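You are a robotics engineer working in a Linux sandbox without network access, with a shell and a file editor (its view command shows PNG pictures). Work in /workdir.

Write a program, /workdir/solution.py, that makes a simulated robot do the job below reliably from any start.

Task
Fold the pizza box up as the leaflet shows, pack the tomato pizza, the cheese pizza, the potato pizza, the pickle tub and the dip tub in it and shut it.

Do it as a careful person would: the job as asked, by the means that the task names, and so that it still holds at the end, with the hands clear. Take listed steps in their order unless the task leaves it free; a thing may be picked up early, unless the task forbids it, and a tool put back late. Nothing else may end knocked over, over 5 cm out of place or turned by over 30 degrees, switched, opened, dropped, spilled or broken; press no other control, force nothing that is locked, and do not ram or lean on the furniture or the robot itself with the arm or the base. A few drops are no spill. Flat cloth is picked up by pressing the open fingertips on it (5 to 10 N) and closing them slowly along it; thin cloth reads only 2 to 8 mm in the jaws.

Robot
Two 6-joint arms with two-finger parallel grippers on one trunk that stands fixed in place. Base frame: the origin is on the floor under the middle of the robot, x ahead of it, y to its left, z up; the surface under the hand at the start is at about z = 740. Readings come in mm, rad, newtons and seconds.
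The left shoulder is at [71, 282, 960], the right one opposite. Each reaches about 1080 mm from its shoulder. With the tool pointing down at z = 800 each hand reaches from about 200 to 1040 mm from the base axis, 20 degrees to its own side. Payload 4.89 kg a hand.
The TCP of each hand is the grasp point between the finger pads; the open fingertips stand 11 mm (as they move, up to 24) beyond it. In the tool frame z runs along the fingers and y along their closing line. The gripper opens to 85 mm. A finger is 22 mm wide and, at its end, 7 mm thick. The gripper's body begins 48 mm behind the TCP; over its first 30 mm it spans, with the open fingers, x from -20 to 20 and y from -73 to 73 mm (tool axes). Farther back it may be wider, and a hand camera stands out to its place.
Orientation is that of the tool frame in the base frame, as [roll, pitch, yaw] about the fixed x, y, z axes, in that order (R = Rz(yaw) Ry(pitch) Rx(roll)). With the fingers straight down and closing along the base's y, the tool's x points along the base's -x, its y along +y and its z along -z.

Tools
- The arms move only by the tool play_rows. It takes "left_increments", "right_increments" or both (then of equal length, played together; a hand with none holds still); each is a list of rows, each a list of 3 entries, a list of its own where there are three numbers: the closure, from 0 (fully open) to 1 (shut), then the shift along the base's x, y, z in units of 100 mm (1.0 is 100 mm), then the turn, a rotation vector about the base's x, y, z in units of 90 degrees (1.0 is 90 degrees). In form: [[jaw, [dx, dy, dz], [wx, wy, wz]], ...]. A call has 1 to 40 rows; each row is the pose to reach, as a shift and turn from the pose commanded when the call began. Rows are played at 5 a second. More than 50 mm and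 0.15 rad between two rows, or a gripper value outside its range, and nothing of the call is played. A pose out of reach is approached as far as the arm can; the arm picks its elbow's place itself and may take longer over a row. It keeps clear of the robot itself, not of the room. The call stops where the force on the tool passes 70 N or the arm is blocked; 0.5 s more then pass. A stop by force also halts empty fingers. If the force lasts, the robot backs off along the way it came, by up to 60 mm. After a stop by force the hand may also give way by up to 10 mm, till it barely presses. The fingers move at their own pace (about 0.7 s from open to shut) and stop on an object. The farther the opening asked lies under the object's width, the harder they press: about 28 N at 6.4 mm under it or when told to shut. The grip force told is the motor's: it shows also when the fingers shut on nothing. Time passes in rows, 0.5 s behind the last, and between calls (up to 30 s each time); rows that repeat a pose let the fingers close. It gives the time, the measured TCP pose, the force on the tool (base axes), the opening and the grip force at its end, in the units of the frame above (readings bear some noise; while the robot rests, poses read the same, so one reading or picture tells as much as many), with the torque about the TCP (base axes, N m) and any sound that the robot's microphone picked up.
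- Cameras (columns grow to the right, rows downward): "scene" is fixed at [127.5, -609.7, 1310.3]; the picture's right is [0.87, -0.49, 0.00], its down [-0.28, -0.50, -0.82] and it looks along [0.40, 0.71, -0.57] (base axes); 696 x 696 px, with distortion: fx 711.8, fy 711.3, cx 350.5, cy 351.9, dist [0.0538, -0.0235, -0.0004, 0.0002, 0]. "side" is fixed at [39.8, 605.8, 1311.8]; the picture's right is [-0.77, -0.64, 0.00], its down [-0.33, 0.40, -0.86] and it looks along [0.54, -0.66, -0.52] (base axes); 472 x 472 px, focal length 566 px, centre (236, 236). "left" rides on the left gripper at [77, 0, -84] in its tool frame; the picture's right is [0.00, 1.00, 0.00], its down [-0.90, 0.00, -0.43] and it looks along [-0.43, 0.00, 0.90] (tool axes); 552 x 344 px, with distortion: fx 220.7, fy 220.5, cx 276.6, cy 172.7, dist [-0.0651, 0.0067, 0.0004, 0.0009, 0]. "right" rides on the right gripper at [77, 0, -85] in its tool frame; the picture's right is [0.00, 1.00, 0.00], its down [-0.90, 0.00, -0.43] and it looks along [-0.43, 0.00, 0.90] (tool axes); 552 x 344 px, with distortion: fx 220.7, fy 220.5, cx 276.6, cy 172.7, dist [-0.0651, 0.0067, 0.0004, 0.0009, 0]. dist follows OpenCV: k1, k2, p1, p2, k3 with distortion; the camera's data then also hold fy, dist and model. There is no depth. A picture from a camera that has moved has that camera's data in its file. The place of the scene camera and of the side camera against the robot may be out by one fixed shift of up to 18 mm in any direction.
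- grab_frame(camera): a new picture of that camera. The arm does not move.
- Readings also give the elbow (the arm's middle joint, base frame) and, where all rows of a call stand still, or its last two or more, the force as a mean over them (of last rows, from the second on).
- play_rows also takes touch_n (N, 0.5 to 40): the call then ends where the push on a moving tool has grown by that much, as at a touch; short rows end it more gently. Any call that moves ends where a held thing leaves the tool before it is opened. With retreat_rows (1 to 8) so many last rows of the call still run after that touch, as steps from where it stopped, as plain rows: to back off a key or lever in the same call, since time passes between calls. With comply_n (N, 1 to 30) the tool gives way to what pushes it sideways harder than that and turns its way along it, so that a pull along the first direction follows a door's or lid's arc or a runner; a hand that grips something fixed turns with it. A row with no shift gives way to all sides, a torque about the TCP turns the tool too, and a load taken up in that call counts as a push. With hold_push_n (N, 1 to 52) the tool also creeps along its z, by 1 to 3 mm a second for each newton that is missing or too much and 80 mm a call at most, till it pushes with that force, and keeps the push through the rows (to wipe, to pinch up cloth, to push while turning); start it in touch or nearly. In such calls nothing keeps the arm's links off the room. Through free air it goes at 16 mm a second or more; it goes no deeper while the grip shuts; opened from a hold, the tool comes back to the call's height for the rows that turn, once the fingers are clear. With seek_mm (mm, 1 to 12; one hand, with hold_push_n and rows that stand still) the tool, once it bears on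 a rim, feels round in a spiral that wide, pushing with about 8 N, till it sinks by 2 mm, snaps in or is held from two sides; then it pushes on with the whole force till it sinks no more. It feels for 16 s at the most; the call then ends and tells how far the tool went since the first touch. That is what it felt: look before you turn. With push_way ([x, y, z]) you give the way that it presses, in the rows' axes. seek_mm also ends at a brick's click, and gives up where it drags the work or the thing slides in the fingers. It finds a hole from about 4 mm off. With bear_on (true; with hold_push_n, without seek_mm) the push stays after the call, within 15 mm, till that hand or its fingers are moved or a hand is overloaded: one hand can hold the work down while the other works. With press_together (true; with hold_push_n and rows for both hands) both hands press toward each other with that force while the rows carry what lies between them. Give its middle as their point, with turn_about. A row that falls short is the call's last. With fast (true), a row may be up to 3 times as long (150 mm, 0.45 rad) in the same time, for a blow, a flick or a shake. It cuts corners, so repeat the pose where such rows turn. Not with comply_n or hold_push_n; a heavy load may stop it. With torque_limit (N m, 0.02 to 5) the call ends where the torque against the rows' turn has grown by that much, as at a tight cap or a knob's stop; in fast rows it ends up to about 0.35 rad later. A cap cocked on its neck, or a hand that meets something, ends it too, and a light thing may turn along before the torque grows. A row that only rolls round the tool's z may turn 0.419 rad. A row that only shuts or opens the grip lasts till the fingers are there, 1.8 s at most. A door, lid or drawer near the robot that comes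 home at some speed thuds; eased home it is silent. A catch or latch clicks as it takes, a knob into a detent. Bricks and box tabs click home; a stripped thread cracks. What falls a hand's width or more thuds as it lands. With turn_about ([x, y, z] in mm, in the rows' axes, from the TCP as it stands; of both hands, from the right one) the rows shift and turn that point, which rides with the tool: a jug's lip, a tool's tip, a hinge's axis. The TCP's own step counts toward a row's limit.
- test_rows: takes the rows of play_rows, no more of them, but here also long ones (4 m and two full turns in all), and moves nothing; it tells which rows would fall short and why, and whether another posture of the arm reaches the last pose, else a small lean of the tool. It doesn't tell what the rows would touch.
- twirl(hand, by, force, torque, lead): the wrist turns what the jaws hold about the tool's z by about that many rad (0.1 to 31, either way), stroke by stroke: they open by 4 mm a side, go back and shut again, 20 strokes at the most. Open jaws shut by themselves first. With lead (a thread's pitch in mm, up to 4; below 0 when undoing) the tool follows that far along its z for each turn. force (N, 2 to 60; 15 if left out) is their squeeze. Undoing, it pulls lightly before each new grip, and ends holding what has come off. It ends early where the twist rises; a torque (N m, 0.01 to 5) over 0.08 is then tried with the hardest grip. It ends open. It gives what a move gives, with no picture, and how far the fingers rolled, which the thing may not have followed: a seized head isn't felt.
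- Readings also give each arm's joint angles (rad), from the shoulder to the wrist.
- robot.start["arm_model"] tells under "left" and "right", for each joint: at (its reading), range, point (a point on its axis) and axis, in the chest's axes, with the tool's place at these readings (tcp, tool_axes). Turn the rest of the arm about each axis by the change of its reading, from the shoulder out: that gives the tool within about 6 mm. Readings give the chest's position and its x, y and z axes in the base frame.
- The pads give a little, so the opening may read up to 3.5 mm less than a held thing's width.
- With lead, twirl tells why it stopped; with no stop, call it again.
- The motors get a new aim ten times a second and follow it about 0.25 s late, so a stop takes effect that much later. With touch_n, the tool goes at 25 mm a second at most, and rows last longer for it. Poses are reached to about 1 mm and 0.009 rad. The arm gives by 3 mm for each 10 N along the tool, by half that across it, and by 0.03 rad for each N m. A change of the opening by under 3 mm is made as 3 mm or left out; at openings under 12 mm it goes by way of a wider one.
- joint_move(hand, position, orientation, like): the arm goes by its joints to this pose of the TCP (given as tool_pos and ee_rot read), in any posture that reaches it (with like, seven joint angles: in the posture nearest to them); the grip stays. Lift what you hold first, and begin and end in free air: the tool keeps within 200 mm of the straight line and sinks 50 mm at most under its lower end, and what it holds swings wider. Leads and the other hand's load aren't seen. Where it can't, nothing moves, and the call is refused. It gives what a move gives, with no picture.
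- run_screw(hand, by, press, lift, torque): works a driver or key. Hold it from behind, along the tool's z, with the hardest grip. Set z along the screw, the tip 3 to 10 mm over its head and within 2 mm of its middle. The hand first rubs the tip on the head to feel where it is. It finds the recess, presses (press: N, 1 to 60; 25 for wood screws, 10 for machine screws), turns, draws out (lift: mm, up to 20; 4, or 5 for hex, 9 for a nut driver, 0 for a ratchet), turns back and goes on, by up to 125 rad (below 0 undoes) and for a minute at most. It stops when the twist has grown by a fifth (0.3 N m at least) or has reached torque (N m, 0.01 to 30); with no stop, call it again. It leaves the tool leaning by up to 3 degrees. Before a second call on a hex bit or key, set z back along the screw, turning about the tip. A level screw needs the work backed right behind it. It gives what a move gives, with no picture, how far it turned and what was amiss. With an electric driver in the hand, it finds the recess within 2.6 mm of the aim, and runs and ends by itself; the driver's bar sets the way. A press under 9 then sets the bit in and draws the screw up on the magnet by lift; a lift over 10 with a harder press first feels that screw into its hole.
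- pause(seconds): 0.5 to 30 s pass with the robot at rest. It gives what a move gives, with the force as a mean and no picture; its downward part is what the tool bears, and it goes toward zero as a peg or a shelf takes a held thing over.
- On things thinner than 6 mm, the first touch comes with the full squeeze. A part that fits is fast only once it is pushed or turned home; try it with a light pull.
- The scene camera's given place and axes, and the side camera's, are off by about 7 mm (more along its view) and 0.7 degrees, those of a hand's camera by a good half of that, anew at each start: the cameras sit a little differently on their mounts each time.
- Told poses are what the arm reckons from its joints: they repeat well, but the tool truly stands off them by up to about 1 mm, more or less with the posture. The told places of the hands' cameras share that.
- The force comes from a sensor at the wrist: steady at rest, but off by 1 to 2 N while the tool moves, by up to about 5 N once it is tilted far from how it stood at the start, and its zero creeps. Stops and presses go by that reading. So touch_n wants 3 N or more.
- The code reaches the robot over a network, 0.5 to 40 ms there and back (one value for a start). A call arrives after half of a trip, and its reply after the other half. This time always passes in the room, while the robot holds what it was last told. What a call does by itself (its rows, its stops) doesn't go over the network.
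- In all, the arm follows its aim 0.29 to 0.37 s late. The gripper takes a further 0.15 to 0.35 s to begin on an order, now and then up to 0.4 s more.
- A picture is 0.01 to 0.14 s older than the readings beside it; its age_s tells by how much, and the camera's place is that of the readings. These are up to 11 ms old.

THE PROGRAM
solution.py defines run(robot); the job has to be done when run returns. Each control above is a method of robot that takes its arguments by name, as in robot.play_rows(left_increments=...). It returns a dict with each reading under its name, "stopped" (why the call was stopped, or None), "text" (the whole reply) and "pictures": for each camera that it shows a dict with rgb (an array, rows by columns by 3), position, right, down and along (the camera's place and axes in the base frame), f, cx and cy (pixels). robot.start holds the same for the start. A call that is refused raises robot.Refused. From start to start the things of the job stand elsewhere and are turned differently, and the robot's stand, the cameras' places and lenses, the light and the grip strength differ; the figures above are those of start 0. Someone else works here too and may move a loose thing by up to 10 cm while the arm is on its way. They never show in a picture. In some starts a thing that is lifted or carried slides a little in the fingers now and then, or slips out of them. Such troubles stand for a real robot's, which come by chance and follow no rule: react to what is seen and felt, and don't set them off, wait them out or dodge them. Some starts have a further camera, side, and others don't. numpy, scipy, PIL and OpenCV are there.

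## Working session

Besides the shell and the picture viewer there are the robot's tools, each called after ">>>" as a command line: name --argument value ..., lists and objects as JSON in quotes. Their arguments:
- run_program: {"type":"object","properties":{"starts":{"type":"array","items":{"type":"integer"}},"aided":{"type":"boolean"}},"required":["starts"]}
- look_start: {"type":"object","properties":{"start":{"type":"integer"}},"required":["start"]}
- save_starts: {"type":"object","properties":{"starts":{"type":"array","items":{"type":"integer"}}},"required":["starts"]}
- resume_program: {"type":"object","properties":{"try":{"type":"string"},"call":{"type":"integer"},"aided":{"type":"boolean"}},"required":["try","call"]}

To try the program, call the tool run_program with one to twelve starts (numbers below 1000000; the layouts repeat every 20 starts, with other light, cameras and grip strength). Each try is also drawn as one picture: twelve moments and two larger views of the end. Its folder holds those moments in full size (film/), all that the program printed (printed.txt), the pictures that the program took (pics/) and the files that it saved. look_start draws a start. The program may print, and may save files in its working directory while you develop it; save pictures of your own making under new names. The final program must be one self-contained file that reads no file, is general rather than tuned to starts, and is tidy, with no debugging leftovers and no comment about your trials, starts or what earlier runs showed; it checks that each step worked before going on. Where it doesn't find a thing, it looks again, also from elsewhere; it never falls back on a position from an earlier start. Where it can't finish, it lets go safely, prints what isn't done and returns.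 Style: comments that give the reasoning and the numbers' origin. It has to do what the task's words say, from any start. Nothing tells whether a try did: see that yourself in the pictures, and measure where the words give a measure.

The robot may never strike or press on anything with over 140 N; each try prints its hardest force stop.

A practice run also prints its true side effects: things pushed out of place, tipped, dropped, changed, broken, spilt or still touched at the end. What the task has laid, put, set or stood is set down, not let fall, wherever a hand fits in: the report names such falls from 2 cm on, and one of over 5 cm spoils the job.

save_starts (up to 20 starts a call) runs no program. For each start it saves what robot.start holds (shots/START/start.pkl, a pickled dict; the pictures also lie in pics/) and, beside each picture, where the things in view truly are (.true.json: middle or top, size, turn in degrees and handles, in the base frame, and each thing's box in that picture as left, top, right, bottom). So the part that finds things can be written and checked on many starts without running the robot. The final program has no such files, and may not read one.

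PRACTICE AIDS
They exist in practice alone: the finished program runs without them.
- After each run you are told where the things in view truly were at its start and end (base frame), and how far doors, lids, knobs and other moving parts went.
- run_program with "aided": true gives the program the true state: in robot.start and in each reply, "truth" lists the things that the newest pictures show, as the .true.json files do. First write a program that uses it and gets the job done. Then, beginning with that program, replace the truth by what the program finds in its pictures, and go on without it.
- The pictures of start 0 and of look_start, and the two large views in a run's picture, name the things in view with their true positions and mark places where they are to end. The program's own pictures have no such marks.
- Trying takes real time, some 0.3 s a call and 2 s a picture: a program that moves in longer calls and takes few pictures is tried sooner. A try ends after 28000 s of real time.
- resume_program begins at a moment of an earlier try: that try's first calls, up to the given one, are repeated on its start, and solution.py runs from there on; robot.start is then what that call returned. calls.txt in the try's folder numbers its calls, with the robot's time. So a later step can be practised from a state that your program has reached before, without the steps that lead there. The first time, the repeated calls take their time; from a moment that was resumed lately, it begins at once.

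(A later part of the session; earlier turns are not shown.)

```bash
cd /workdir && cat src/a_base.py src/c_food.py && cat build.sh fresh.sh resume.sh exp.sh lg.sh
```

```text
"""Fold a pizza box from its flat blank, pack three pizzas and two tubs, and shut it.

Units are mm, newtons, seconds and degrees.  Most places are given in the box frame: its origin is
on the table under the middle of the base panel, y points to the lid, x to the side wall that is
nearer to the robot, z up.  The hand on the side of the front wall is the "front hand", the other
the "lid hand".  Everything is found with the two hand cameras, which first correct their own
mounting errors on the blank.
"""
import cv2
import numpy as np
from scipy.optimize import least_squares
from scipy.spatial.transform import Rotation

X, Y, Z = np.eye(3)
HANDS = ("left", "right")
TABLE = 740.0


class Trouble(Exception):
    """A step did not work."""


def sind(a):
    return np.sin(np.radians(a))


def cosd(a):
    return np.cos(np.radians(a))


def unit(v):
    v = np.asarray(v, float)
    return v / np.linalg.norm(v, axis=-1, keepdims=True)


def turn(axis, angle):
    return Rotation.from_rotvec(unit(axis) * np.radians(angle)).as_matrix()


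def wrap(angle):
    return (angle + 180) % 360 - 180


# ------------------------------------------------------------------ the blank

CARD = 3.0  # thickness; the creases pivot in its middle
SIDE_HINGE, SIDE_EDGE, EAR_HINGE = 86.4, 136.0, 88.3
FRONT_HINGE, TOP_HINGE, INNER_HINGE, FRONT_EDGE = -91.6, -140.5, -147.4, -194.6
BACK_HINGE, LID_HINGE, FLAP_HINGE, FLAP_EDGE = 91.7, 140.7, 313.5, 354.0
WING_HINGE, WING_EDGE = 82.0, 123.2
NEAR, FAR = 1, -1  # sign of box x


def panel_table():
    """name: (parent, a point of the crease, way out from the crease, outline), all lying flat.

    The outlines were measured in rectified pictures of the blank.
    """
    def strip(y0, w0, y1, w1):
        return [(-w0, y0), (w0, y0), (w1, y1), (-w1, y1)]

    panels = {
        "base": (None, None, None, strip(FRONT_HINGE, SIDE_HINGE, BACK_HINGE, SIDE_HINGE)),
        "front": ("base", FRONT_HINGE * Y, -Y, strip(FRONT_HINGE, 87.5, TOP_HINGE, 87.5)),
        "top": ("front", TOP_HINGE * Y, -Y, strip(TOP_HINGE, 84.5, INNER_HINGE, 84.5)),
        "inner": ("top", INNER_HINGE * Y, -Y, strip(INNER_HINGE, 84, FRONT_EDGE, 82)),
        "back": ("base", BACK_HINGE * Y, Y, strip(BACK_HINGE, 87.5, LID_HINGE, 87.5)),
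        "lid": ("back", LID_HINGE * Y, Y, strip(LID_HINGE, WING_HINGE, FLAP_HINGE, WING_HINGE)),
        "flap": ("lid", FLAP_HINGE * Y, Y, strip(FLAP_HINGE, 77, FLAP_EDGE, 65)),
    }
    for s in (NEAR, FAR):
        def own(points):
            return [(s * x, y) for x, y in points]

        panels["side", s] = ("base", s * SIDE_HINGE * X, s * X, own(
            [(SIDE_HINGE, -EAR_HINGE), (SIDE_EDGE, -EAR_HINGE), (SIDE_EDGE, EAR_HINGE),
             (SIDE_HINGE, EAR_HINGE)]))
        for t, end in ((-1, 149.0), (1, 144.0)):
            panels["ear", s, t] = (("side", s), t * EAR_HINGE * Y, t * Y, own(
                [(90, t * EAR_HINGE), (134, t * EAR_HINGE), (134, t * (end - 19.5)),
                 (125, t * end), (90, t * end)]))
        panels["wing", s] = ("lid", s * WING_HINGE * X, s * X, own(
            [(WING_HINGE, 147), (91, 150), (99, 155), (107, 163), (114, 172.5), (WING_EDGE, 191),
             (WING_EDGE, 291.5), (WING_HINGE, 307)]))
        panels["tab", s] = ("inner", FRONT_EDGE * Y, -Y, own(
            [(30, FRONT_EDGE), (66, FRONT_EDGE), (65, FRONT_EDGE - 2.6), (31, FRONT_EDGE - 2.6)]))
    return panels


PANELS = panel_table()


def panel_frames(folds):
    """Each panel's rigid move (R, t) from lying flat, for the crease angles in folds."""
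    frames = {}
    for name, (parent, point, out, _) in PANELS.items():
        R, t = frames.get(parent, (np.eye(3), np.zeros(3)))
        if folds.get(name):
            Q, pivot = turn(np.cross(out, Z), folds[name]), point + Z * CARD / 2
            R, t = R @ Q, R @ (pivot - Q @ pivot) + t
        frames[name] = R, t
    return frames


def rim_points(outline, spacing=6.0):
    """Points along an outline, kept off its corners, and the outline's direction at each."""
    corners = np.array([(x, y, 0.0) for x, y in outline])
    points, ways = [], []
    for a, b in zip(corners, np.roll(corners, -1, axis=0)):
        n = int(np.linalg.norm(b - a) / spacing)
        for share in (np.arange(n) + 1) / (n + 1):
            points.append(a + share * (b - a))
            ways.append(unit(b - a))
    return corners, np.array(points), np.array(ways)


RIMS = {name: rim_points(panel[3]) for name, panel in PANELS.items()}


def reach(opening):
    """How far the fingertips stand beyond the TCP: 11 mm open, 24 mm shut."""
    return float(np.interp(opening, [0, 20, 42.5, 65, 85], [23.9, 23.9, 22.3, 17.8, 10.7]))


def tool_axes(along, camera):
    """The tool's axes with the fingers along `along` and the camera on the side `camera`."""
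    z = unit(along)
    x = unit(camera - z * np.dot(camera, z))
    return np.c_[x, np.cross(z, x), z]


class Box:
    """The box frame.  The blank is symmetric, so with the lid on the left the frame is mirrored."""

    def __init__(self, x, y, yaw, mirror=None):
        self.place = np.array([x, y, yaw], float)
        self.mirror = cosd(yaw) > 0 if mirror is None else mirror
        self.origin = np.array([x, y, TABLE])
        self.axes = turn(Z, yaw) * [-1 if self.mirror else 1, 1, 1]

    def at(self, place):
        return Box(*place, mirror=self.mirror)

    def world(self, p):
        return np.asarray(p, float) @ self.axes.T + self.origin

    def local(self, p):
        return (np.asarray(p, float) - self.origin) @ self.axes

    def pose(self, tip, along=-Z, camera=X, opening=0.0, asked=None):
        """(TCP, axes, opening asked) that puts the middle between the fingertips at `tip`."""
        R = tool_axes(self.axes @ along, self.axes @ camera)
        return self.world(tip) - R[:, 2] * reach(opening), R, opening if asked is None else asked


# ------------------------------------------------------------------ seeing the food

# All five are round.  kind: the rim's radius and height, the mix of log red, green and blue that is
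# high on it (crust is orange, the pickle lid green, the dip lid white), and its least step there.
KINDS = {
    "pizza": (28.5, 17.5, (1, 0, -1), 0.2),
    "pickle tub": (22.0, 21.0, (-1, 2, -1), 0.4),
    "dip tub": (22.0, 21.0, (0, 0, 1), 0.05),
}
RAYS = np.array([(cosd(a), sind(a), 0) for a in range(0, 360, 10)])


class Disc:
    """The round top of a thing of this kind, fitted near `centre` and named by its colours."""

    def __init__(self, view, kind, centre):
        self.view, self.kind, self.name = view, kind, None
        # White on light grey is faint, so the dark ring printed on the dip's lid is tried first.
        for printed in (True, False) if kind == "dip tub" else (False,):
            self.centre = np.array(centre, float)
            if all(self.fit_circle(span, printed) > need for span, need in ((9, 0.35), (6, 0.45), (4, 0.7))):
                self.name = self.judge(printed)
                break

    def rings(self, radii):
        """Log colours on circles round the centre, as rays by radii, and which rays are in sight."""
        pixels = self.view.project(self.centre + RAYS[:, None] * np.reshape(radii, (-1, 1)))
        rgb = self.view.colour(pixels)
        return np.log(rgb + 6), np.all(rgb.max(-1) > 0.7 * self.view.black, 1)

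    def fit_circle(self, span, printed):
        """Move the centre to fit the rim, or the printed ring; returns the share of rays that agree."""
        radius, _, mix, least = KINDS[self.kind]
        radius -= 2.6 * printed
        radii = radius + np.arange(-span - 3, span + 3.1, 0.5)
        colours, use = self.rings(radii)
        level = np.float32(colours @ mix)
        filled = cv2.morphologyEx(level, cv2.MORPH_CLOSE, np.ones((1, 9)))  # without thin dark lines
        if printed:
            strength = (filled - level)[:, 6:-6]
        else:
            filled = np.lib.stride_tricks.sliding_window_view(filled, 5, axis=1).mean(-1)
            strength = filled[:, :-8] - filled[:, 8:]
            # Toward the camera the thing's side is seen, and the top's rim is no outline.
            use &= RAYS @ unit((self.view.camera()[0] - self.centre) * [1, 1, 0]) < 0.55
        if use.sum() < 12:
            return 0.0
        found, strength = radii[6:-6][strength[use].argmax(1)], strength[use].max(1)

        def misses(v):
            return found - radius - v[2] - RAYS[use, :2] @ v[:2]

        v = least_squares(lambda v: np.r_[misses(v), v[2]], np.zeros(3), loss="cauchy", f_scale=span / 4).x
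        self.centre[:2] += v[:2]
        agree = (np.abs(misses(v)) < (1.1 if printed else 1.8)) & (strength > least)
        return np.mean(agree) if abs(v[2]) < 0.6 * span else 0.0

    def judge(self, printed):
        """The thing's name, or None: other food and the leaflet's drawings are roundish too."""
        radius = KINDS[self.kind][0]
        middle, rim = (np.median(self.rings(radius * np.array(shares))[0], (0, 1))
                       for shares in (np.linspace(0.1, 0.64, 10), (0.86, 0.92)))
        red, yellow = -np.diff(middle)
        crust_red, crust_yellow = -np.diff(rim)
        if self.kind == "pickle tub":
            return self.kind if red < -0.15 and yellow > 0.3 else None
        if self.kind == "dip tub":
            around = self.rings(radius + np.array([6, 10, 14]))[0][..., 2]
            stands_out = printed or middle[2] > np.percentile(around, 85) + 0.05
            return self.kind if stands_out and abs(yellow - self.view.cast) < 0.15 else None
        # Against the crust, tomato is 0.3 to 0.5 redder; the other two are 0.1 to 0.25 less red,
        # cheese about as yellow, potato 0.2 less so.
        if crust_yellow - self.view.cast < 0.3 or -0.05 < red - crust_red < 0.18:
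            return None
        if red > crust_red:
            return "tomato pizza"
        return "cheese pizza" if crust_yellow - yellow < 0.12 else "potato pizza"


def find_food(view, kind, around, span, floor=TABLE):
    """The things of this kind that stand on `floor` within `span` of `around`, in x and in y."""
    radius, height, mix, least = KINDS[kind]
    cell = 2.0
    steps = np.arange(-span - 50, span + 50.1, cell)
    grid = np.stack(np.meshgrid(around[0] + steps, around[1] + steps, [floor + height], indexing="ij"), -1)[:, :, 0]
    rgb = view.colour(view.project(grid))
    in_sight = np.float32(rgb.max(-1) > 0.8 * view.black)
    level = np.float32(np.log(rgb + 6) @ mix) * in_sight
    offset = np.hypot(*np.meshgrid(*[np.arange(-24, 25) * cell] * 2))
    means = []
    for mask in (offset < radius - 2, (offset > radius + 4) & (offset < radius + 14)):
        total, share = (cv2.filter2D(image, -1, np.float32(mask / mask.sum())) for image in (level, in_sight))
        means.append(np.where(share > 0.5, total / np.maximum(share, 0.5), np.nan))
    score = np.nan_to_num(means[0] - means[1])
    peaks = np.argwhere((score == cv2.dilate(score, np.ones((21, 21)))) & (score > least))
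    peaks = sorted(map(tuple, peaks), key=lambda peak: -score[peak])[:30]
    # In the hand's shadow the contrast may give no peak, so the expected place is tried as well.
    discs = [Disc(view, kind, seed) for seed in [(*around[:2], floor + height), *(grid[peak] for peak in peaks)]]
    return [disc for disc in discs if disc.name and np.abs(disc.centre - around)[:2].max() < span]
#!/bin/bash
# usage: build.sh [extra files appended for development]
cd /workdir; cat src/[a-y]_*.py "$@" > solution.py; python -m py_compile solution.py && wc -l solution.py
#!/bin/bash
cd /workdir; echo "def run(robot): harness(robot,$1,'$2'.split(','))" > dev/r_fresh.py
./build.sh src/z_debug.py dev/r_fresh.py
#!/bin/bash
# usage: resume.sh RUNDIR STATE CLASS step,step   -> builds solution.py, prints the call number
cd /workdir; f=runs/$1/state_$2.txt
echo -e "FINE.update(${5:-dict()})
def run(robot): harness(robot,$3,'$4'.split(','),'$(sed -n 2p $f)')" > dev/r_resume.py
./build.sh src/z_debug.py dev/r_resume.py; echo call $(sed -n 1p $f)
#!/bin/bash
# usage: exp.sh RUNDIR STATE FILE step,step  -> experiment class Exp from FILE
cd /workdir; f=runs/$1/state_$2.txt
echo -e "FINE.update(${5:-dict()})
def run(robot): harness(robot,Exp,'$4'.split(','),'$(sed -n 2p $f)')" > dev/r_resume.py
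./build.sh src/z_debug.py $3 dev/r_resume.py; echo call $(sed -n 1p $f)
#!/bin/bash
# lg.sh RUN FROMPATTERN NLINES [exclude]: compact log
sed -n "/$2/,\$p" /workdir/runs/$1/log.txt | grep -v "${4:-ZZZ}" | head -${3:-30} | sed -E 's/ e[NF][bf]=[-0-9/?]*//g; s/ s[NF]=[-0-9/?]*//g; s/ (front|top|inner)=90[-0-9/?]*//g; s/w0.0\/[0-9.]*//; s/([0-9])\.[0-9]?([] ])/\1\2/g; s/  */ /g; s/\[ /[/g; s/ \]/]/g' | cut -c1-170
```

```bash
cd /workdir && cat src/b_vision.py src/d_arms.py src/e_job.py
```

```text
# ------------------------------------------------------------------ seeing the box

class View:
    """A hand camera's picture.  mount corrects the told camera: a shift and a turn in its axes."""

    def __init__(self, picture, hand, mount):
        self.hand, self.mount = hand, mount
        self.rgb = np.asarray(picture["rgb"], np.float32)[..., :3]
        self.told = np.array(picture["position"], float)
        told_axes = np.array([picture[k] for k in ("right", "down", "along")], float).T
        self.told_axes = Rotation.from_matrix(told_axes).as_matrix()
        self.focal = np.array([picture["f"], picture.get("fy", picture["f"])], float)
        self.centre = np.array([picture["cx"], picture["cy"]], float)
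        self.lens = np.array(picture.get("dist", [0] * 5), float)
        # Table, floor and gripper all stay near or under the picture's upper middle brightness;
        # the black gripper is below 0.42 of it.
        self.black = 0.42 * np.percentile(self.rgb[..., 1], 70)
        # The least tan things in sight are grey or white, and so tell the camera's colour cast.
        self.cast = np.percentile(tan_level(self.rgb)[self.rgb[..., 1] > 1.5 * self.black], 25)

    def camera(self, mount=None):
        mount = self.mount if mount is None else mount
        tilt = Rotation.from_rotvec(np.radians(mount[3:])).as_matrix()
        return self.told + self.told_axes @ mount[:3], self.told_axes @ tilt

    def project(self, points, mount=None):
        position, axes = self.camera(mount)
        p = (points - position) @ axes
        depth = np.maximum(p[..., 2], 1.0)
        # The lens model only holds within the picture (1.7 focal lengths to a corner).
        x, y = (np.clip(p[..., k] / depth, -1.9, 1.9) for k in (0, 1))
        k1, k2, p1, p2, k3 = self.lens
        r = x * x + y * y
        gain = 1 + r * (k1 + r * (k2 + r * k3))
        bent = np.stack([x * gain + 2 * p1 * x * y + p2 * (r + 2 * x * x),
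                         y * gain + 2 * p2 * x * y + p1 * (r + 2 * y * y)], -1)
        return self.centre + self.focal * bent

    def onto(self, pixels, height):
        """Where the rays through the pixels reach that height."""
        K = np.array([[self.focal[0], 0, self.centre[0]], [0, self.focal[1], self.centre[1]], Z])
        flat = cv2.undistortPoints(np.reshape(pixels, (-1, 1, 2)).astype(float), K, self.lens)[:, 0]
        position, axes = self.camera()
        rays = np.c_[flat, np.ones(len(flat))] @ axes.T
        return position + rays * ((height - position[2]) / np.minimum(rays[:, 2], -0.05))[:, None]

    def colour(self, pixels):
        """Colours at an n x m x 2 array of pixels; black outside the picture."""
        pixels = pixels.astype(np.float32)
        return cv2.remap(self.rgb, pixels[..., 0], pixels[..., 1], cv2.INTER_LINEAR)

    def shows(self, pixels, margin):
        size = np.array(self.rgb.shape[1::-1])
        return np.all((pixels >= margin) & (pixels <= size - 1 - margin), axis=-1)


def tan_level(rgb):
    """Green over blue: about 0.3 higher on card than on the grey table, in light and in shade."""
    return np.log((rgb[..., 1] + 6) / (rgb[..., 2] + 6))


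class Outline:
    """The points of the model's rims that lie on its outline in a view, with outward normals."""

    def __init__(self, view, box, folds, ignore=()):
        self.view = view
        eye = box.local(view.camera()[0])
        cover = np.zeros(2 * np.array(view.rgb.shape[:2]), np.uint8)
        names, flats, pixels, normals = [], [], [], []
        for name, (R, t) in panel_frames(folds).items():
            corners, points, ways = RIMS[name]
            # Cut edges look dark, so the outline is that of the face turned to the camera.
            face = Z * (CARD if (eye - t) @ R[:, 2] > CARD / 2 else 0)
            rim, ahead, hull = (view.project(box.world((p + face) @ R.T + t))
                                for p in (points, points + ways, np.r_[corners, points]))
            cv2.fillConvexPoly(cover, cv2.convexHull(np.int32(16 * hull + 4)), 1, shift=3)
            if name not in ignore:
                normal = unit((ahead - rim) @ [[0, 1], [-1, 0]] + 1e-9)
                outward = np.sign(np.sum(normal * (rim - hull.mean(0)), 1))
                names += [name] * len(points)
                flats.append(points + face)
                pixels.append(rim)
                normals.append(normal * outward[:, None])
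        flats, pixels, normals = map(np.concatenate, (flats, pixels, normals))
        keep = view.shows(pixels, 8)
        for step, covered in ((-3, 1), (1.2, 0), (3, 0), (6, 0)):
            column, row = np.int32(2 * (pixels + step * normals) + 1).T
            keep &= cover[row.clip(0, len(cover) - 1), column.clip(0, cover.shape[1] - 1)] == covered
        self.panel = np.array([list(PANELS).index(name) for name in names])[keep]
        self.flats, self.pixels, self.normals = flats[keep], pixels[keep], normals[keep]

    def points(self, frames):
        R, t = (np.array(part)[self.panel] for part in zip(*frames.values()))
        return np.einsum("nij,nj->ni", R, self.flats) + t

    def find_edges(self, radius):
        """Search along each normal for the step from card to anything else but the gripper."""
        view, count = self.view, len(self.pixels)
        self.found, self.hidden = np.zeros(count, bool), np.zeros(count, bool)
        self.edges = self.pixels
        if not count:
            return
        steps = np.arange(-radius - 4, radius + 4.1, 0.5)
        line = self.pixels[:, None] + steps[:, None] * self.normals[:, None]
        across = self.normals[:, None, ::-1] * [1, -1]
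        rgb = np.mean([view.colour(line + k * across) for k in (-1, 0, 1)], 0)
        # The two sides of a step are judged 1.5 to 4 pixels from it, beyond the lens's blur.
        bands = np.lib.stride_tricks.sliding_window_view(rgb, 6, axis=1).mean(-1)
        inner, outer = bands[:, :-11], bands[:, 11:]
        clear = (outer[..., 1] > view.black) & (inner[..., 0] > 0.6 * view.black)
        contrast = np.where(clear, tan_level(inner) - tan_level(outer), 0)
        best = np.argmax(contrast * (1 - 0.3 * np.abs(steps[8:-8]) / radius), 1)
        rows = np.arange(count)
        # The share of card in each pixel, summed across the step, gives its place within a pixel.
        grey = (outer[rows, best, 1] + 6) / (outer[rows, best, 2] + 6)
        window = rgb[rows[:, None], best[:, None] + np.arange(17)] + 6
        tan = window[..., 1] - grey[:, None] * window[..., 2]
        share = np.clip(tan / np.maximum(tan[:, :5].mean(1), 1)[:, None], 0, 1)
        offset = steps[best + 2] - 0.1 + 0.5 * share[:, 2:15].sum(1)
        self.edges = self.pixels + offset[:, None] * self.normals
        self.found = contrast[rows, best] > 0.09
        self.hidden = ~clear[:, len(clear[0]) // 2]


def search_box(views, box, folds, span, swing, step, ignore=()):
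    """The box's place, within `span` mm and `swing` degrees, where card best fills the outline.

    Each outline point gives a pair of probes, one `step` inside and one outside of it.
    """
    shifts = np.arange(-span, span + 1e-6, step / 2)
    turns = np.arange(-swing, swing + 1e-6, step / 5)  # moves the farthest corner by about a step
    grid = np.stack(np.meshgrid(shifts, shifts, [0.0], indexing="ij"), -1).reshape(-1, 3)
    score = np.zeros((len(turns), len(grid)))
    for view in views:
        rim = Outline(view, box, folds, ignore)
        every = max(1, len(rim.pixels) // 70)
        points = box.world(rim.points(panel_frames(folds)))[::every]
        if len(points) < 10:
            continue
        ways = unit(view.onto((rim.pixels + rim.normals)[::every], points[:, 2]) - points)
        smooth = cv2.GaussianBlur(view.rgb, (0, 0), 1.5)
        level = np.where(smooth[..., 0] > 0.8 * view.black, tan_level(smooth), np.nan)
        for k, angle in enumerate(turns):
            inside, outside = (
                cv2.remap(level, view.project(
                    (points + side * step * ways - box.origin) @ turn(Z, angle).T
                    + box.origin + grid[:, None]).astype(np.float32), None,
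                    cv2.INTER_NEAREST, borderValue=np.nan) for side in (-1, 1))
            score[k] += np.nansum(np.clip(inside - outside, -0.2, 0.2), 1)
    k, cell = np.unravel_index(np.argmax(score), score.shape)
    return box.at(box.place + [*grid[cell, :2], turns[k]])


class Fit:
    """Fit the box's place, some crease angles and, if asked, the cameras' mounts to outlines.

    free maps each crease to be measured to how far (degrees) it may be from its value in folds.
    """

    def __init__(self, views, box, folds, free=None, ignore=(), mounts=False, loose=(20, 20, 8),
                 radii=(9, 6, 4, 3, 2.5)):
        free = free or {}
        hands = sorted({view.hand for view in views}) if mounts else []
        start = np.r_[box.place, [folds.get(name, 0.0) for name in free], np.zeros(6 * len(hands))]
        # The task gives the hand cameras' errors as about 4 mm (more along the view), 0.4 degrees.
        spread = np.r_[loose, list(free.values()), [4, 4, 8, 0.4, 0.4, 0.4] * len(hands)]
        told = {view.hand: view.mount for view in views}

        def unpack(v):
            fixes = dict(zip(hands, v[3 + len(free):].reshape(-1, 6)))
            return box.at(v[:3]), {**folds, **dict(zip(free, v[3:]))}, {**told, **fixes}

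        def misses(v):
            there, angles, fixes = unpack(v)
            frames = panel_frames(angles)
            return [np.sum(rim.normals * (rim.view.project(
                there.world(rim.points(frames)), fixes[rim.view.hand]) - rim.edges), 1)
                for rim in rims]

        def cost(v):
            seen = np.concatenate([m[rim.found] for m, rim in zip(misses(v), rims)])
            # Cauchy weights: a false edge (food, the other arm) counts for next to nothing.
            seen = np.sign(seen) * scale * np.sqrt(np.log1p((seen / scale) ** 2))
            return np.r_[seen, 2 * (v - start) / spread]

        v = start
        for radius in radii:
            self.box, self.folds, self.mounts = unpack(v)
            for view in views:
                view.mount = self.mounts[view.hand]
            rims = [Outline(view, self.box, self.folds, ignore) for view in views]
            for rim in rims:
                rim.find_edges(radius)
            scale = radius / 4
            result = least_squares(cost, v, x_scale=spread, max_nfev=12, ftol=1e-4)
            v = result.x
        self.box, self.folds, self.mounts = unpack(v)
        self.rims, self.misses = rims, misses(v)
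        self.on = np.concatenate([rim.found & (np.abs(m) < 1.5) for m, rim in zip(self.misses, rims)])
        self.open = self.on | ~np.concatenate([rim.hidden for rim in rims])
        self.panel = np.concatenate([rim.panel for rim in rims])
        self.doubt = dict(zip(["x", "y", "yaw", *free], 2 * np.sqrt(np.diag(
            np.linalg.inv(result.jac.T @ result.jac)))))

    def support(self, *names):
        """How many outline points (of these panels) lie on an edge, and their share of those in sight."""
        own = np.isin(self.panel, [list(PANELS).index(name) for name in names or PANELS])
        on = int(np.sum(self.on & own))
        return on, on / max(1, np.sum(self.open & own))

    def score(self):
        return 2 * np.sum(self.on) - np.sum(self.open)


# ------------------------------------------------------------------ moving the arms

SAME = (None, None, None)  # a waypoint that repeats the one before it: 0.2 s of waiting


class Arms:
    """Turns waypoints (TCP, axes, opening; None keeps the last value) into rows."""

    def __init__(self, robot):
        self.robot, self.reply, self.aim, self.clicks = robot, robot.start, {}, 0
        for hand in HANDS:
            opening = self.opening(hand)
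            self.aim[hand] = (None, None, 0.0 if opening < 12 else min(opening, 85.0))
            self.sync(hand)

    def measured(self, hand):
        axes = Rotation.from_euler("xyz", self.reply[hand + "_ee_rot"]).as_matrix()
        return np.array(self.reply[hand + "_tool_pos"], float), axes

    def opening(self, hand):
        return self.reply[hand + "_width"]

    def force(self, hand):
        return np.array(self.reply[hand + "_ft_force"], float)

    def tip(self, hand):
        position, axes = self.measured(hand)
        return position + axes[:, 2] * reach(self.opening(hand))

    def sync(self, hand):
        """Rows count from the pose last commanded; after a stop, that is where the hand is."""
        self.aim[hand] = (*self.measured(hand), self.aim[hand][2])

    def rows(self, paths, step, swing):
        """Poses for each hand, at most `step` mm and `swing` degrees apart."""
        rows = {hand: [self.aim[hand]] for hand in paths}
        for k in range(max(map(len, paths.values()))):
            legs = {}
            for hand, path in paths.items():
                old = rows[hand][-1]
                way = tuple(path[k]) + SAME if k < len(path) else SAME
                p, R, w = (b if a is None else a for a, b in zip(way, old))
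                legs[hand] = old, p - old[0], Rotation.from_matrix(R @ old[1].T).as_rotvec(), w - old[2]
            count = int(np.ceil(max(max(np.linalg.norm(dp) / step, np.degrees(np.linalg.norm(dr)) / swing)
                                    for _, dp, dr, _ in legs.values()))) or 1
            for hand, ((p, R, w), dp, dr, dw) in legs.items():
                rows[hand] += [(p + u * dp, Rotation.from_rotvec(u * dr).as_matrix() @ R, w + u * dw)
                               for u in (np.arange(count) + 1) / count]
        return {hand: poses[1:] for hand, poses in rows.items()}

    def increments(self, rows):
        return {hand + "_increments": [
            [float(np.clip(1 - w / 85, 0, 1)), ((p - self.aim[hand][0]) / 100).tolist(),
             (Rotation.from_matrix(R @ self.aim[hand][1].T).as_rotvec() / (np.pi / 2)).tolist()]
            for p, R, w in poses] for hand, poses in rows.items()}

    def move(self, paths, step=45.0, swing=8.0, **options):
        """Play the paths together.  Returns "touch" or "lost" if that ended them, else None."""
        rows = self.rows(paths, step, swing)
        for first in range(0, len(next(iter(rows.values()))), 40):
            part = {hand: poses[first:first + 40] for hand, poses in rows.items()}
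            try:
                self.reply = self.robot.play_rows(**self.increments(part), **options)
            except self.robot.Refused as refusal:
                raise Trouble(f"a move was refused: {refusal}")
            self.aim.update({hand: poses[-1] for hand, poses in part.items()})
            self.clicks += self.reply["text"].count("click")
            stopped = self.reply["stopped"] or ""
            short = "out of reach" in self.reply["text"]
            if stopped or short or "hold_push_n" in options:
                for hand in paths:
                    self.sync(hand)
            if "as much" in stopped:
                return "touch"
            if "held thing" in stopped:
                return "lost"
            if stopped or short:
                raise Trouble(f"a move stopped: {stopped or 'out of reach'}")
        return None

    def go(self, hand, *path, **options):
        return self.move({hand: path}, **options)

    def pause(self, seconds):
        self.reply = self.robot.pause(seconds=seconds)


# ------------------------------------------------------------------ the job

DOWN = tool_axes(-Z, -X)  # fingers down, camera on the robot's side


def side_of(hand):
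    return 1 if hand == "left" else -1


def other(hand):
    return HANDS[1 - HANDS.index(hand)]


class Hands:
    """What both hands do again and again: look, hold the box, let go."""

    def __init__(self, robot):
        self.robot, self.arms = robot, Arms(robot)
        self.mounts = {hand: np.zeros(6) for hand in HANDS}
        self.box, self.home, self.folds = None, None, {}
        self.front = self.lid = self.holder = None
        self.hold_push, self.hold_zero = 0.0, np.zeros(3)
        self.clamped, self.clamp_height = False, 0.0
        self.food, self.packed = {}, []

    def view(self, hand):
        return View(self.robot.grab_frame(camera=hand)["pictures"][hand], hand, self.mounts[hand])

    def end(self, hand):
        """The sign of box y at this hand's end of the box."""
        return 1 if hand == self.lid else -1

    def tip(self, hand):
        return self.box.local(self.arms.tip(hand))

    def force(self, hand):
        return self.arms.force(hand) @ self.box.axes

    def find_blank(self):
        """Search the table from above; if the blank is not there, from two other places."""
        for x, y in ((430, 190), (560, 190), (430, 380)):
            self.arms.move({h: [(np.array([x, side_of(h) * y, TABLE + 330]), DOWN, 85.0)] for h in HANDS})
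            views = [self.view(hand) for hand in HANDS]
            # It is 550 mm long, so it lies roughly along the table's edge, either way round.
            fits = []
            for yaw in (0, 180):
                box = search_box(views, Box(x + 50, 0, yaw), {}, 260, 48, 20)
                fits.append(Fit(views, search_box(views, box, {}, 24, 5, 8), {}, mounts=True))
            fit = max(fits, key=Fit.support)
            count, share = fit.support()
            if count > 120 and share > 0.7:
                self.box = fit.box
                self.front, self.lid = HANDS[::-1] if fit.box.mirror else HANDS
                return views
        raise Trouble("the blank was not found")

    def survey(self):
        """Find the blank, then calibrate both cameras on it.

        Seen with the tool turned a quarter either way, a camera's shift on its mount moves the
        blank in opposite ways, which tells it apart from the blank's own place.
        """
        views = self.find_blank()
        for camera, x, inset, z in ((1, 0, 0, 220), (0, 30, 10, 140), (-1, 0, -45, 200)):
            self.arms.move({hand: [self.box.pose(
                (x, 95 + self.end(hand) * (175 - inset), z),
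                camera=camera * self.end(hand) * Y if camera else X, opening=85.0)] for hand in HANDS})
            views += [self.view(hand) for hand in HANDS]
        fit = Fit(views, self.box, {}, mounts=True)
        if fit.support()[1] < 0.75:
            raise Trouble("the pictures of the blank do not agree")
        self.box, self.mounts = fit.box, fit.mounts

    def raised(self, hand, height):
        """The waypoint straight above the hand at which its fingertips are at least that high."""
        p, R, opening = self.arms.aim[hand]
        return (p + Z * max(0.0, TABLE + height - p[2] - R[2, 2] * reach(opening)),)

    def see(self, views, guesses=({},), free=None, **options):
        """Place the box in the pictures; of several guesses at its creases, keep the best."""
        box = self.box
        for _ in range(2):
            fit = max((Fit(views, box, {**self.folds, **guess}, free, **options) for guess in guesses),
                      key=Fit.score)
            count, share = fit.support()
            if count >= 35 and share > 0.6:
                self.box, self.folds = fit.box, fit.folds
                return fit
            # Someone may have moved it by up to 100 mm.
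            box = search_box(views, self.box, {**self.folds, **guesses[0]}, 110, 20, 10)
        raise Trouble("the box was not recognised")

    def look(self, hand, spots, guesses=({},), free=None, camera=X, **options):
        """Look down on the box from a spot (box frame); if that fails, also from the next one."""
        views = []
        for spot in spots:
            self.arms.go(hand, self.raised(hand, spot[2] - 90), self.box.pose(spot, camera=camera, opening=85.0))
            self.arms.sync(hand)
            views.append(self.view(hand))
            try:
                return self.see(views, guesses, free, **options)
            except Trouble:
                continue
        raise Trouble("the box was not recognised")

    def withdraw(self, hand, height=200):
        """Up and back to the hand's own end of the box, out of the other hand's way."""
        self.arms.go(hand, self.raised(hand, 100),
                     self.box.pose((0, 60 + self.end(hand) * 270, height)))

    def hold(self, hand, y=20, tilt=30, push=45):
        """Press the base onto the table with shut fingers, leaning away from the other hand."""
        if self.holder == hand:
            return
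        was = self.holder
        self.release()
        if was:
            self.withdraw(was)
        t = self.end(hand)
        along = np.array([0, -t * sind(tilt), -cosd(tilt)])
        self.arms.go(hand, self.raised(hand, 110), self.box.pose((0, t * y, 100), along),
                     self.box.pose((0, t * y, 8), along))
        self.holder, self.hold_push, self.hold_zero = hand, push, self.force(hand)
        self.bear([SAME] * 6)
        if (self.force(hand) - self.hold_zero)[2] < 0.6 * push or abs(self.tip(hand)[2] - 6) > 6:
            raise Trouble("the base is not held")

    def bear(self, path):
        self.arms.go(self.holder, *path, step=3, hold_push_n=self.hold_push, bear_on=True,
                     push_way=[0, 0, -1])

    def brace(self, force):
        """Let the holder push the base sideways against a load to come.

        The arm is far softer (0.35 mm a newton) than the table's grip on the card, so without
        this the table would carry all of the load, and the card would creep.
        """
        for _ in range(2):
            lacking = (force + self.force(self.holder) - self.hold_zero) * [1, 1, 0]
            if np.linalg.norm(lacking) < 3:
                return
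            self.bear([(self.arms.aim[self.holder][0] + self.box.axes @ lacking * 0.35,), SAME])

    def release(self):
        if self.clamped:
            self.clamped = False
            self.arms.go(self.front, (None, None, 32.0), SAME, SAME, self.raised(self.front, 75))
        if self.holder:
            self.brace(np.zeros(3))  # a braced finger would drag the box as it lifts
            hand, self.holder = self.holder, None
            self.arms.go(hand, (self.arms.aim[hand][0] + 40 * Z,))
            self.arms.sync(hand)

    def let_go(self):
        """After trouble: open on any card, back off along the fingers, and rise."""
        holder, self.holder, self.clamped = self.holder, None, False
        for hand in (self.lid or "right", self.front or "left"):
            try:
                self.arms.sync(hand)
                p, R, opening = self.arms.aim[hand]
                if hand != holder and self.arms.opening(hand) < 15:
                    self.arms.go(hand, (p, R, self.arms.opening(hand) + 15), SAME, SAME)
                self.arms.go(hand, (p - 45 * R[:, 2],))
                # Fingers that a force stop has halted stay limp till they are opened.
                self.arms.go(hand, self.raised(hand, 230), (None, None, 40.0))
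                self.arms.sync(hand)
                if self.box:
                    self.withdraw(hand, 280)
            except Trouble as trouble:
                print(f"The {hand} hand did not get clear: {trouble}.")

    def until(self, what, done, act, tries=4):
        """Act till the check says done; after trouble, let go and look anew."""
        for attempt in range(tries + 1):
            try:
                if done():
                    return
                if attempt < tries:
                    act(attempt)
            except Trouble as trouble:
                print(f"While trying to {what}: {trouble}.")
                self.let_go()
        raise Trouble(f"could not {what}")
```

```bash
cd /workdir && cat src/h_pack.py src/i_close.py src/z_debug.py
```

```text
# ------------------------------------------------------------------ packing

# name: kind, place in the box, and the side of the hand's camera (the jaws close across that way).
# In this order and layout, 3 mm or more stay between things, fingers, walls and the lid's wings.
FOOD = {
    "tomato pizza": ("pizza", (0, 48), -Y),
    "cheese pizza": ("pizza", (-43, 3), X),
    "potato pizza": ("pizza", (43, 3), X),
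    "pickle tub": ("pickle tub", (-34, -51), -Y),
    "dip tub": ("dip tub", (33, -51), -Y),
}
# kind: width, the fingertips' height on it, and the opening that grips it.  A pizza gives by
# 1.8 mm a newton, so it is held with 4 N, well under the 7 N that would dent it.
GRIPS = {"pizza": (58.0, 9.0, 50.5), "pickle tub": (44.0, 12.0, 41.0), "dip tub": (44.0, 12.0, 41.0)}


def clearance(pose, points, load=None):
    """The least distance from the points to the upright gripper, or to the room above its parts.

    load is the width and grip height of what it holds.
    """
    position, R, opening = pose
    x, y, z = ((points - position) @ R).T
    height = reach(opening) - z
    # From and to along tool x, half width, and height over the fingertips: fingers, their links,
    # knuckles, body and camera.
    parts = [(-11, 11, opening / 2 + 13, 0), (-20, 20, opening / 2 + 22, 37), (-20, 20, 73, 48),
             (-57, 38, 45, 85), (38, 112, 20, 96)]
    if load:
        parts.append((-load[0] / 2, load[0] / 2, load[0] / 2, -load[1]))
    return min(np.linalg.norm(np.maximum([np.maximum(x0 - x, x - x1), np.abs(y) - half, low - height], 0), axis=0).min()
               for x0, x1, half, low in parts)


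class Packing(Lid):
    def obstacles(self, but):
        """Points on the rims of the box's panels and of all food but that."""
        points = [self.box.world((RIMS[name][1] + Z * CARD / 2) @ R.T + t)
                  for name, (R, t) in panel_frames(self.folds).items() if name != "base"]
        points += [place * [1, 1, 0] + Z * (TABLE + 23) + RAYS * GRIPS[FOOD[name][0]][0] / 2
                   for name, place in self.food.items() if name != but]
        return np.concatenate(points)

    def in_box(self, place):
        return np.all(np.abs(self.box.local(place)[:2]) < SIDE_HINGE)

    def park(self, hand):
        """High up at the hand's own side, out of the other's way."""
        spot = np.array([500, side_of(hand) * 420, TABLE + 290])
        if np.linalg.norm(self.arms.aim[hand][0] - spot) > 10:
            self.arms.go(hand, self.raised(hand, 230), (spot, DOWN, 85.0))

    def search_food(self, wanted):
        """Look over the table from more and more places till the wanted things have been seen.

        Only what two views put in the same place, at the height of its kind, counts: that rules
        out the drawings on the leaflet.
        """
        seen = []
        for x, left, right in ((670, 200, -160), (670, 30, -340), (520, 230, -130), (520, 30, -340), (380, 200, -200)):
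            self.arms.move({hand: [self.raised(hand, 250), (np.array([x, y, TABLE + 290]), DOWN, 85.0)]
                            for hand, y in zip(HANDS, (left, right))})
            for view in map(self.view, HANDS):
                seen += [disc for kind in KINDS for disc in find_food(view, kind, (x + 50, 0), 500)]
            groups = []
            for disc in seen:
                near = [group for group in groups if group[0].kind == disc.kind
                        and np.linalg.norm(group[0].centre - disc.centre) < 9]
                near[0].append(disc) if near else groups.append([disc])
            groups = [group for group in groups if len({id(disc.view) for disc in group}) > 1]
            found = self.name_groups(groups)
            if len(seen) and all(name in found for name in wanted):
                break
        self.food = {**{name: self.food[name] for name in self.packed}, **found}
        missing = [name for name in wanted if name not in found]
        if missing:
            raise Trouble(f"the {missing[0]} was not found")

    def name_groups(self, groups):
        """Give each name that is not packed yet to the group of sightings that speaks most for it."""
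        groups = [group for group in groups
                  if all(np.linalg.norm((group[0].centre - self.food[name])[:2]) > 15 for name in self.packed)]
        pale, votes, found = {"cheese pizza", "potato pizza"}, [], {}
        for name in FOOD:
            for k, group in enumerate(groups):
                # From afar, cheese and potato can be taken for each other.
                vote = sum(1 if disc.name == name else 0.3 * ({name, disc.name} == pale) for disc in group)
                if vote and name not in self.packed:
                    votes.append((vote / np.sqrt(len(group)), name, k))
        for _, name, k in sorted(votes, reverse=True):
            if name not in found and k not in found.values():
                found[name] = k
        return {name: np.median([disc.centre for disc in groups[k]], 0) for name, k in found.items()}

    def spot(self, hand, name):
        """Find the thing close to where it was; someone may have moved it by up to 100 mm."""
        def distance(disc, name):
            return np.linalg.norm((disc.centre - self.food[name])[:2])

        floor = TABLE + CARD * self.in_box(self.food[name])
        discs = [disc for disc in find_food(self.view(hand), FOOD[name][0], self.food[name], 125, floor)
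                 if all(distance(disc, another) > 15 for another in self.food if another != name)]
        return min(discs, key=lambda disc: distance(disc, name), default=None)

    def grasp_frame(self, name, opening):
        """A frame under the thing whose x is the camera's side, turned no more than there is need to.

        Unturned, the camera is on the robot's side and the fingers keep clear of the leaflet.
        """
        place, points = self.food[name], self.obstacles(name)
        frames = [Box(*place[:2], 180 + way * angle, mirror=False) for angle in range(0, 106, 15) for way in (1, -1)]
        room = [min(6.0, clearance(frame.pose((0, 0, GRIPS[FOOD[name][0]][1]), opening=opening), points))
                for frame in frames]
        return frames[np.argmax(room)], max(room)

    def pick(self, hand, name):
        """Come down on the thing in two stages, looking again at each, and grip it."""
        arms, (width, height, grip) = self.arms, GRIPS[FOOD[name][0]]
        opening = width + (8 if self.in_box(self.food[name]) else 14)
        height += CARD * self.in_box(self.food[name])
        level = 230
        for _ in range(8):
            frame, room = self.grasp_frame(name, opening)
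            if room < 1:
                raise Trouble(f"there is no room for the fingers round the {name}")
            if level == 230:
                arms.go(hand, self.raised(hand, level), frame.pose((0, 0, level), opening=opening))
                level = 110
            arms.go(hand, frame.pose((0, 0, level), opening=opening))
            disc = self.spot(hand, name)
            if disc is None:
                raise Trouble(f"the {name} is no longer there")
            shift, self.food[name] = np.linalg.norm((disc.centre - self.food[name])[:2]), disc.centre
            if shift > 12:
                level = 230
            elif level == 110:
                level = 45
            else:
                break
        else:
            raise Trouble(f"the {name} does not stay put")
        frame = frame.at([*self.food[name][:2], frame.place[2]])
        arms.go(hand, frame.pose((0, 0, 32), opening=width, asked=opening))
        if arms.go(hand, frame.pose((0, 0, height), opening=width, asked=opening), step=4, touch_n=4):
            raise Trouble(f"a finger met something beside the {name}")
        arms.go(hand, (None, None, grip))  # in one row, since small steps of the jaws overshoot
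        if not self.holds(hand):
            raise Trouble(f"the {name} is not in the jaws")
        return frame

    def holds(self, hand):
        return self.arms.reply[hand + "_grip_force"] > 1.2

    def carry(self, hand, name, frame):
        """To above its place in the box: round the lid, and as low as is safe, in case it slips."""
        arms, (kind, slot, camera) = self.arms, FOOD[name]
        width, height, grip = GRIPS[kind]
        x, y, _ = self.box.local(frame.origin)
        via = (x, y) if self.in_box(frame.origin) else (np.sign(x) * 165, np.clip(y, -60, 40))
        points = self.obstacles(name)
        for level in range(78, 240, 20):
            path = [place.pose((*spot, level), camera=side, opening=width, asked=grip)
                    for place, spot, side in ((frame, (0, 0), X), (self.box, via, X), (self.box, slot, camera))]
            if all(clearance(pose, points, (width, height)) > 10 for pose in arms.rows({hand: path}, 15, 10)[hand]
                   if pose[0][2] >= path[0][0][2] - 1):
                break
        hover = self.box.pose((*slot, 78), camera=camera, opening=width, asked=grip)
        lift = frame.pose((0, 0, height + 12), opening=width, asked=grip)
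        if arms.go(hand, lift, step=6) or arms.go(hand, *path, hover, step=28) or not self.holds(hand):
            raise Trouble(f"the {name} slipped out")

    def set_down(self, hand, name, frame, spot, camera, floor):
        arms, (width, height, grip) = self.arms, GRIPS[FOOD[name][0]]

        def pose(z, opening):
            return frame.pose((*spot, z), camera=camera, opening=width, asked=opening)

        ended = (arms.go(hand, pose(max(72, self.tip(hand)[2]), grip), pose(72, grip))
                 or arms.go(hand, pose(floor + height, grip), step=5, touch_n=4))
        if ended == "lost":
            raise Trouble(f"the {name} slipped out")
        if self.tip(hand)[2] > floor + height + 14:
            raise Trouble(f"the {name} met something on its way down")
        arms.go(hand, (None, None, width + 7))
        arms.go(hand, (arms.aim[hand][0] + 22 * Z,), pose(110, width + 7), step=22)
        self.food[name] = frame.world((*spot, 0))

    def pack_one(self, name):
        arms, (_, slot, camera) = self.arms, FOOD[name]

        def act(attempt):
            if attempt or name not in self.food:
                self.search_food([name])
            hand = "left" if self.food[name][1] > 0 else "right"
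            self.park(other(hand))
            frame = self.pick(hand, name)
            try:
                self.carry(hand, name, frame)
                self.see([self.view(hand)], loose=(6, 4, 2))
                self.set_down(hand, name, self.box, slot, camera, CARD)
            except Trouble:
                if self.holds(hand):
                    arms.go(hand, self.raised(hand, 210), frame.pose((0, 0, 210), asked=arms.aim[hand][2]), step=28)
                    self.set_down(hand, name, frame, (0, 0), X, CARD * self.in_box(frame.origin))
                raise
            disc = self.spot(hand, name)
            if disc:
                self.food[name] = disc.centre
            if np.linalg.norm(self.box.local(self.food[name])[:2] - slot) < 9:
                self.packed.append(name)

        self.until(f"pack the {name}", lambda: name in self.packed, act)

    def pack(self):
        self.release()
        self.search_food(FOOD)
        for name in FOOD:
            self.pack_one(name)

# ------------------------------------------------------------------ leaflet step 8: shutting it

BACK_WALL = LID_HINGE - BACK_HINGE


def lid_end(slope):
    """The flap's crease.  The back wall turns first; once it is upright, the lid goes on alone."""
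    return (BACK_PIVOT + BACK_WALL * slope_axes(min(slope, 90))[0]
            + (FLAP_HINGE - LID_HINGE) * slope_axes(slope)[0])


class Closing(Packing):
    def swing_lid(self):
        """Push the lid over till it is 28 degrees short of shut; the wings are then inside."""
        hand, arms = self.lid, self.arms

        def behind(slope, off=0.0):
            return self.ramp(lid_end(slope) + off * Y, Y, slope, np.interp(slope, [36, 70, 125, 150], [35, 20, 20, 30]),
                             np.interp(slope, [70, 90], [30, 61]), camera=Y)

        start = self.lid_slope() - 2
        entry = behind(start, 28)
        arms.go(hand, self.raised(hand, 260), (entry[0] + 130 * Z, entry[1], 0.0))
        arms.go(hand, (entry[0] + 40 * Z,), entry, *map(behind, np.linspace(start, 90, 9)),
                *map(behind, (96, 102, 108, 114, 120)), step=30)
        # From here on the lid presses the box down more than along, and the other hand must give way.
        self.release()
        arms.go(self.front, self.box.pose((0, -170, 80)), self.box.pose((0, -200, 150), camera=-Y), step=30)
        arms.go(hand, *map(behind, np.linspace(120, 152, 7)[1:]))

    def tuck_flap(self):
        """Steer the flap in behind the front wall, while the other hand keeps the box from sliding."""
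        hand, stop, arms = self.front, self.lid, self.arms

        def on_flap(gape, bend, lean, off=0.0):
            along, normal = slope_axes(180 - gape + bend)
            up, ahead = slope_axes(90 + lean)
            return self.box.pose(lid_end(180 - gape) + 19 * along - (CARD / 2 + off) * normal + FINGER * ahead,
                                 -up, -Y)

        def at_back(y, z):
            return self.box.pose((0, y + FINGER, z), camera=Y)

        def on_top(z):
            return self.box.pose((0, -62, z), camera=-Y)

        arms.go(hand, on_flap(28, 55, 15, 30), on_flap(28, 55, 15, 8), on_flap(27, 63, 15), step=20)
        arms.go(stop, (arms.aim[stop][0] + self.box.axes @ [0, 20, 15],), at_back(120, 90), at_back(120, 25), step=30)
        arms.go(stop, at_back(BACK_HINGE + CARD / 2, 25), step=6)
        arms.go(hand, *[on_flap(*step) for step in (
            (25.5, 72, 14), (24, 81, 12), (22, 90, 10), (20, 98, 8), (18, 104, 7), (17, 108, 6))], step=8)
        arms.go(hand, *[on_flap(gape, 92 + gape, 6) for gape in (14, 11, 8.5)], step=5)
        here = arms.aim[hand][0]
        arms.go(hand, (here + self.box.axes @ [0, -10, 0],), (here + self.box.axes @ [0, -25, 5],), step=5)
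        arms.go(hand, (here + self.box.axes @ [0, -25, 45],), on_top(100), on_top(80), step=25)
        arms.go(hand, on_top(50), *[SAME] * 15, step=6)
        arms.go(hand, on_top(130))
        arms.go(stop, at_back(110, 25), at_back(120, 130), step=15)

    def shut(self):
        self.clamp(30)
        self.swivel(self.roomy_place(350))
        self.swing_lid()
        self.tuck_flap()
# ---- development harness (never part of the final program)
import json,pickle,time,base64,traceback
np.set_printoptions(precision=1,suppress=True,linewidth=200)
class Spy:
    def __init__(s,r,n): s.r=r; s.n=n; s.Refused=r.Refused; s.start=r.start; s.T={}; s.t=r.start['t']; s.log=open('log.txt','w',buffering=1)
    def __getattr__(s,k):
        f=getattr(s.r,k)
        def g(**kw):
            out=f(**kw); s.n+=1; s.t=out.get('t',s.t)
            if k=='grab_frame': s.T={t['name'].replace('pizza box ',''):t for t in out.get('truth',[])}
            return out
        return g
def short(n): return n if isinstance(n,str) else n[0][0]+{1:'N',-1:'F'}[n[1]]+({1:'b',-1:'f'}[n[2]] if len(n)>2 else '')
def truename(n,mirror):
    if isinstance(n,str): return {'front':'front wall','top':'wall top','inner':'inner wall','back':'back wall','lid':'lid','flap':'lid flap'}.get(n)
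    lr='right' if (n[1]>0)!=mirror else 'left'
    return lr+' '+('side' if n[0]=='side' else 'lid wing' if n[0]=='wing' else ('back' if n[2]>0 else 'front')+' ear')
def draw(fit):
    out=[]
    for rim,m in zip(fit.rims,fit.misses):
        im=rim.view.rgb.astype(np.uint8).copy()
        for p,f,h,e in zip(rim.pixels,rim.found,rim.hidden,m):
            cv2.circle(im,tuple(int(v) for v in np.round(p)),1,(0,255,0) if f and abs(e)<1.5 else (0,0,255) if h else (255,0,0),-1)
        out.append(im)
    return np.hstack(out)[...,::-1]
FINE={}
def harness(robot,cls,steps,state=None):
    spy=Spy(robot,0); j=cls(spy); L=lambda *a: print(spy.n,'%.0f'%spy.t,*a,file=spy.log)
    if state:
        d=pickle.loads(base64.b64decode(state)); spy.n=d.pop('n'); j.arms.aim=d.pop('aim'); j.arms.clicks=d.pop('clicks'); pl=d.pop('box'); hm=d.pop('home',None); j.home=Box(*hm,mirror=pl[1]) if hm is not None else None; j.__dict__.update(d); j.box=Box(*pl[0],mirror=pl[1])
    mv=j.arms.move
    def move(paths,**kw):
        import sys
        fr=sys._getframe(1); names=[]
        while fr and len(names)<2:
            if fr.f_code.co_name not in ('go','bear','act','done','<lambda>'): names.append(fr.f_code.co_name)
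            elif fr.f_code.co_name in ('act','done') and not names: names.append(fr.f_code.co_qualname.split('.')[1])
            fr=fr.f_back
        n=FINE.get(names[0]); m=max(map(len,paths.values()))
        if n and m>n and 'touch_n' not in kw and 'hold_push_n' not in kw:
            for a in range(0,m,n): one({h:list(p[a:a+n]) or [SAME] for h,p in paths.items()},names,kw); peek()
            return None
        res=one(paths,names,kw)
        if n and 'touch_n' not in kw and m>2: peek()
        return res
    def peek():
        T={}
        for c in ('left','right','scene'):
            spy.grab_frame(camera=c); T.update(spy.T)
        ang=[]
        for n in PANELS:
            if n=='base' or n[0]=='tab': continue
            t=T.get(truename(n,j.box.mirror),{}).get('now')
            if t is not None and abs(t)>1: ang.append('%s=%.0f'%(short(n),t))
        tb=T.get('pizza box'); L('      true',' '.join(ang),np.r_[j.box.local(tb['centre'])[:2],wrap(tb['yaw']-j.box.place[2])] if tb else '')
    j.peek=peek
    def one(paths,names,kw):
        res='!'
        try: res=mv(paths,**kw); return res
        finally:
            r=j.arms.reply; ex=[l[:200] for l in r['text'].split('\n') if l.startswith(('heard','stopped in','left hand','right hand')) and 'as much' not in l]
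            L(' ',names[0],*['%s %s F%s w%.1f/%.1f'%(h[0],j.tip(h),j.force(h),r[h+'_width'],r[h+'_grip_force']) for h in paths if j.box],'hold %s'%(j.force(j.holder)-j.hold_zero) if j.holder and j.holder not in paths else '',res or '',*ex)
    j.arms.move=move
    def wrap_see(see):
        def f(views,*a,**kw):
            try: fit=see(views,*a,**kw)
            except Trouble: L('SEE failed'); raise
            T=spy.T; tb=T.get('pizza box'); s=''
            if tb: s='err %s'%np.r_[fit.box.place[:2]-tb['centre'][:2],wrap(fit.box.place[2]-tb['yaw'])]
            ang=[]
            for n in PANELS:
                if n=='base' or n[0]=='tab': continue
                t=T.get(truename(n,fit.box.mirror),{}).get('now'); e=fit.folds.get(n,0)
                if abs(e)>1 or t is not None and abs(t)>1: ang.append('%s=%.0f/%s'%(short(n),e,'?' if t is None else '%.0f'%t))
            ang+=['HELD %s'%(j.arms.measured(v.hand)[1].T@(np.array(T[n]['centre'])-j.arms.tip(v.hand))) for v in views[-1:] for n in FN if n in T and T[n]['centre'][2]>790]
            L('SEE',fit.box.place,s,'n=%d %.2f'%fit.support(),' '.join(ang)); cv2.imwrite('see_%03d.png'%spy.n,draw(fit)); return fit
        return f
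    FN=('tomato pizza','cheese pizza','potato pizza','pickle tub','dip tub')
    if hasattr(j,'spot'):
        sp=j.spot
        def spot(h,n):
            d=sp(h,n); t=spy.T.get(n); L('SPOT',n,d and d.name,d and d.centre[:2],'true',t and np.array(t['centre']),'box',t and j.box.local(t['centre']),{k:v for k,v in (t or {}).items() if 'tilt' in k}); return d
        j.spot=spot; sf=j.search_food
        def search(w):
            try: sf(w)
            finally: L('FOUND',{k[:3]:v[:2] for k,v in j.food.items()})
        j.search_food=search
    j.see=wrap_see(j.see); j.L=L; j.spy=spy
    try:
        for name in steps:
            if j.box:
                d={k:v for k,v in j.__dict__.items() if k not in ('robot','arms','see','L','spy','peek','spot','search_food')}; d.update(n=spy.n,aim=j.arms.aim,clicks=j.arms.clicks,box=(j.box.place,j.box.mirror),home=j.home.place if j.home else None)
                open('state_%s.txt'%name,'w').write(str(spy.n)+'\n'+base64.b64encode(pickle.dumps(d)).decode())
            L('STEP',name); getattr(j,name)()
        d={k:v for k,v in j.__dict__.items() if k not in ('robot','arms','see','L','spy','peek','spot','search_food')}; d.update(n=spy.n,aim=j.arms.aim,clicks=j.arms.clicks,box=(j.box.place,j.box.mirror),home=j.home.place if j.home else None)
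        open('state_end.txt','w').write(str(spy.n)+'\n'+base64.b64encode(pickle.dumps(d)).decode())
        print('ALL DONE',spy.n,'calls')
    except Trouble as e: print('FAILED in',name,e); L('FAILED',e)
    return j
```

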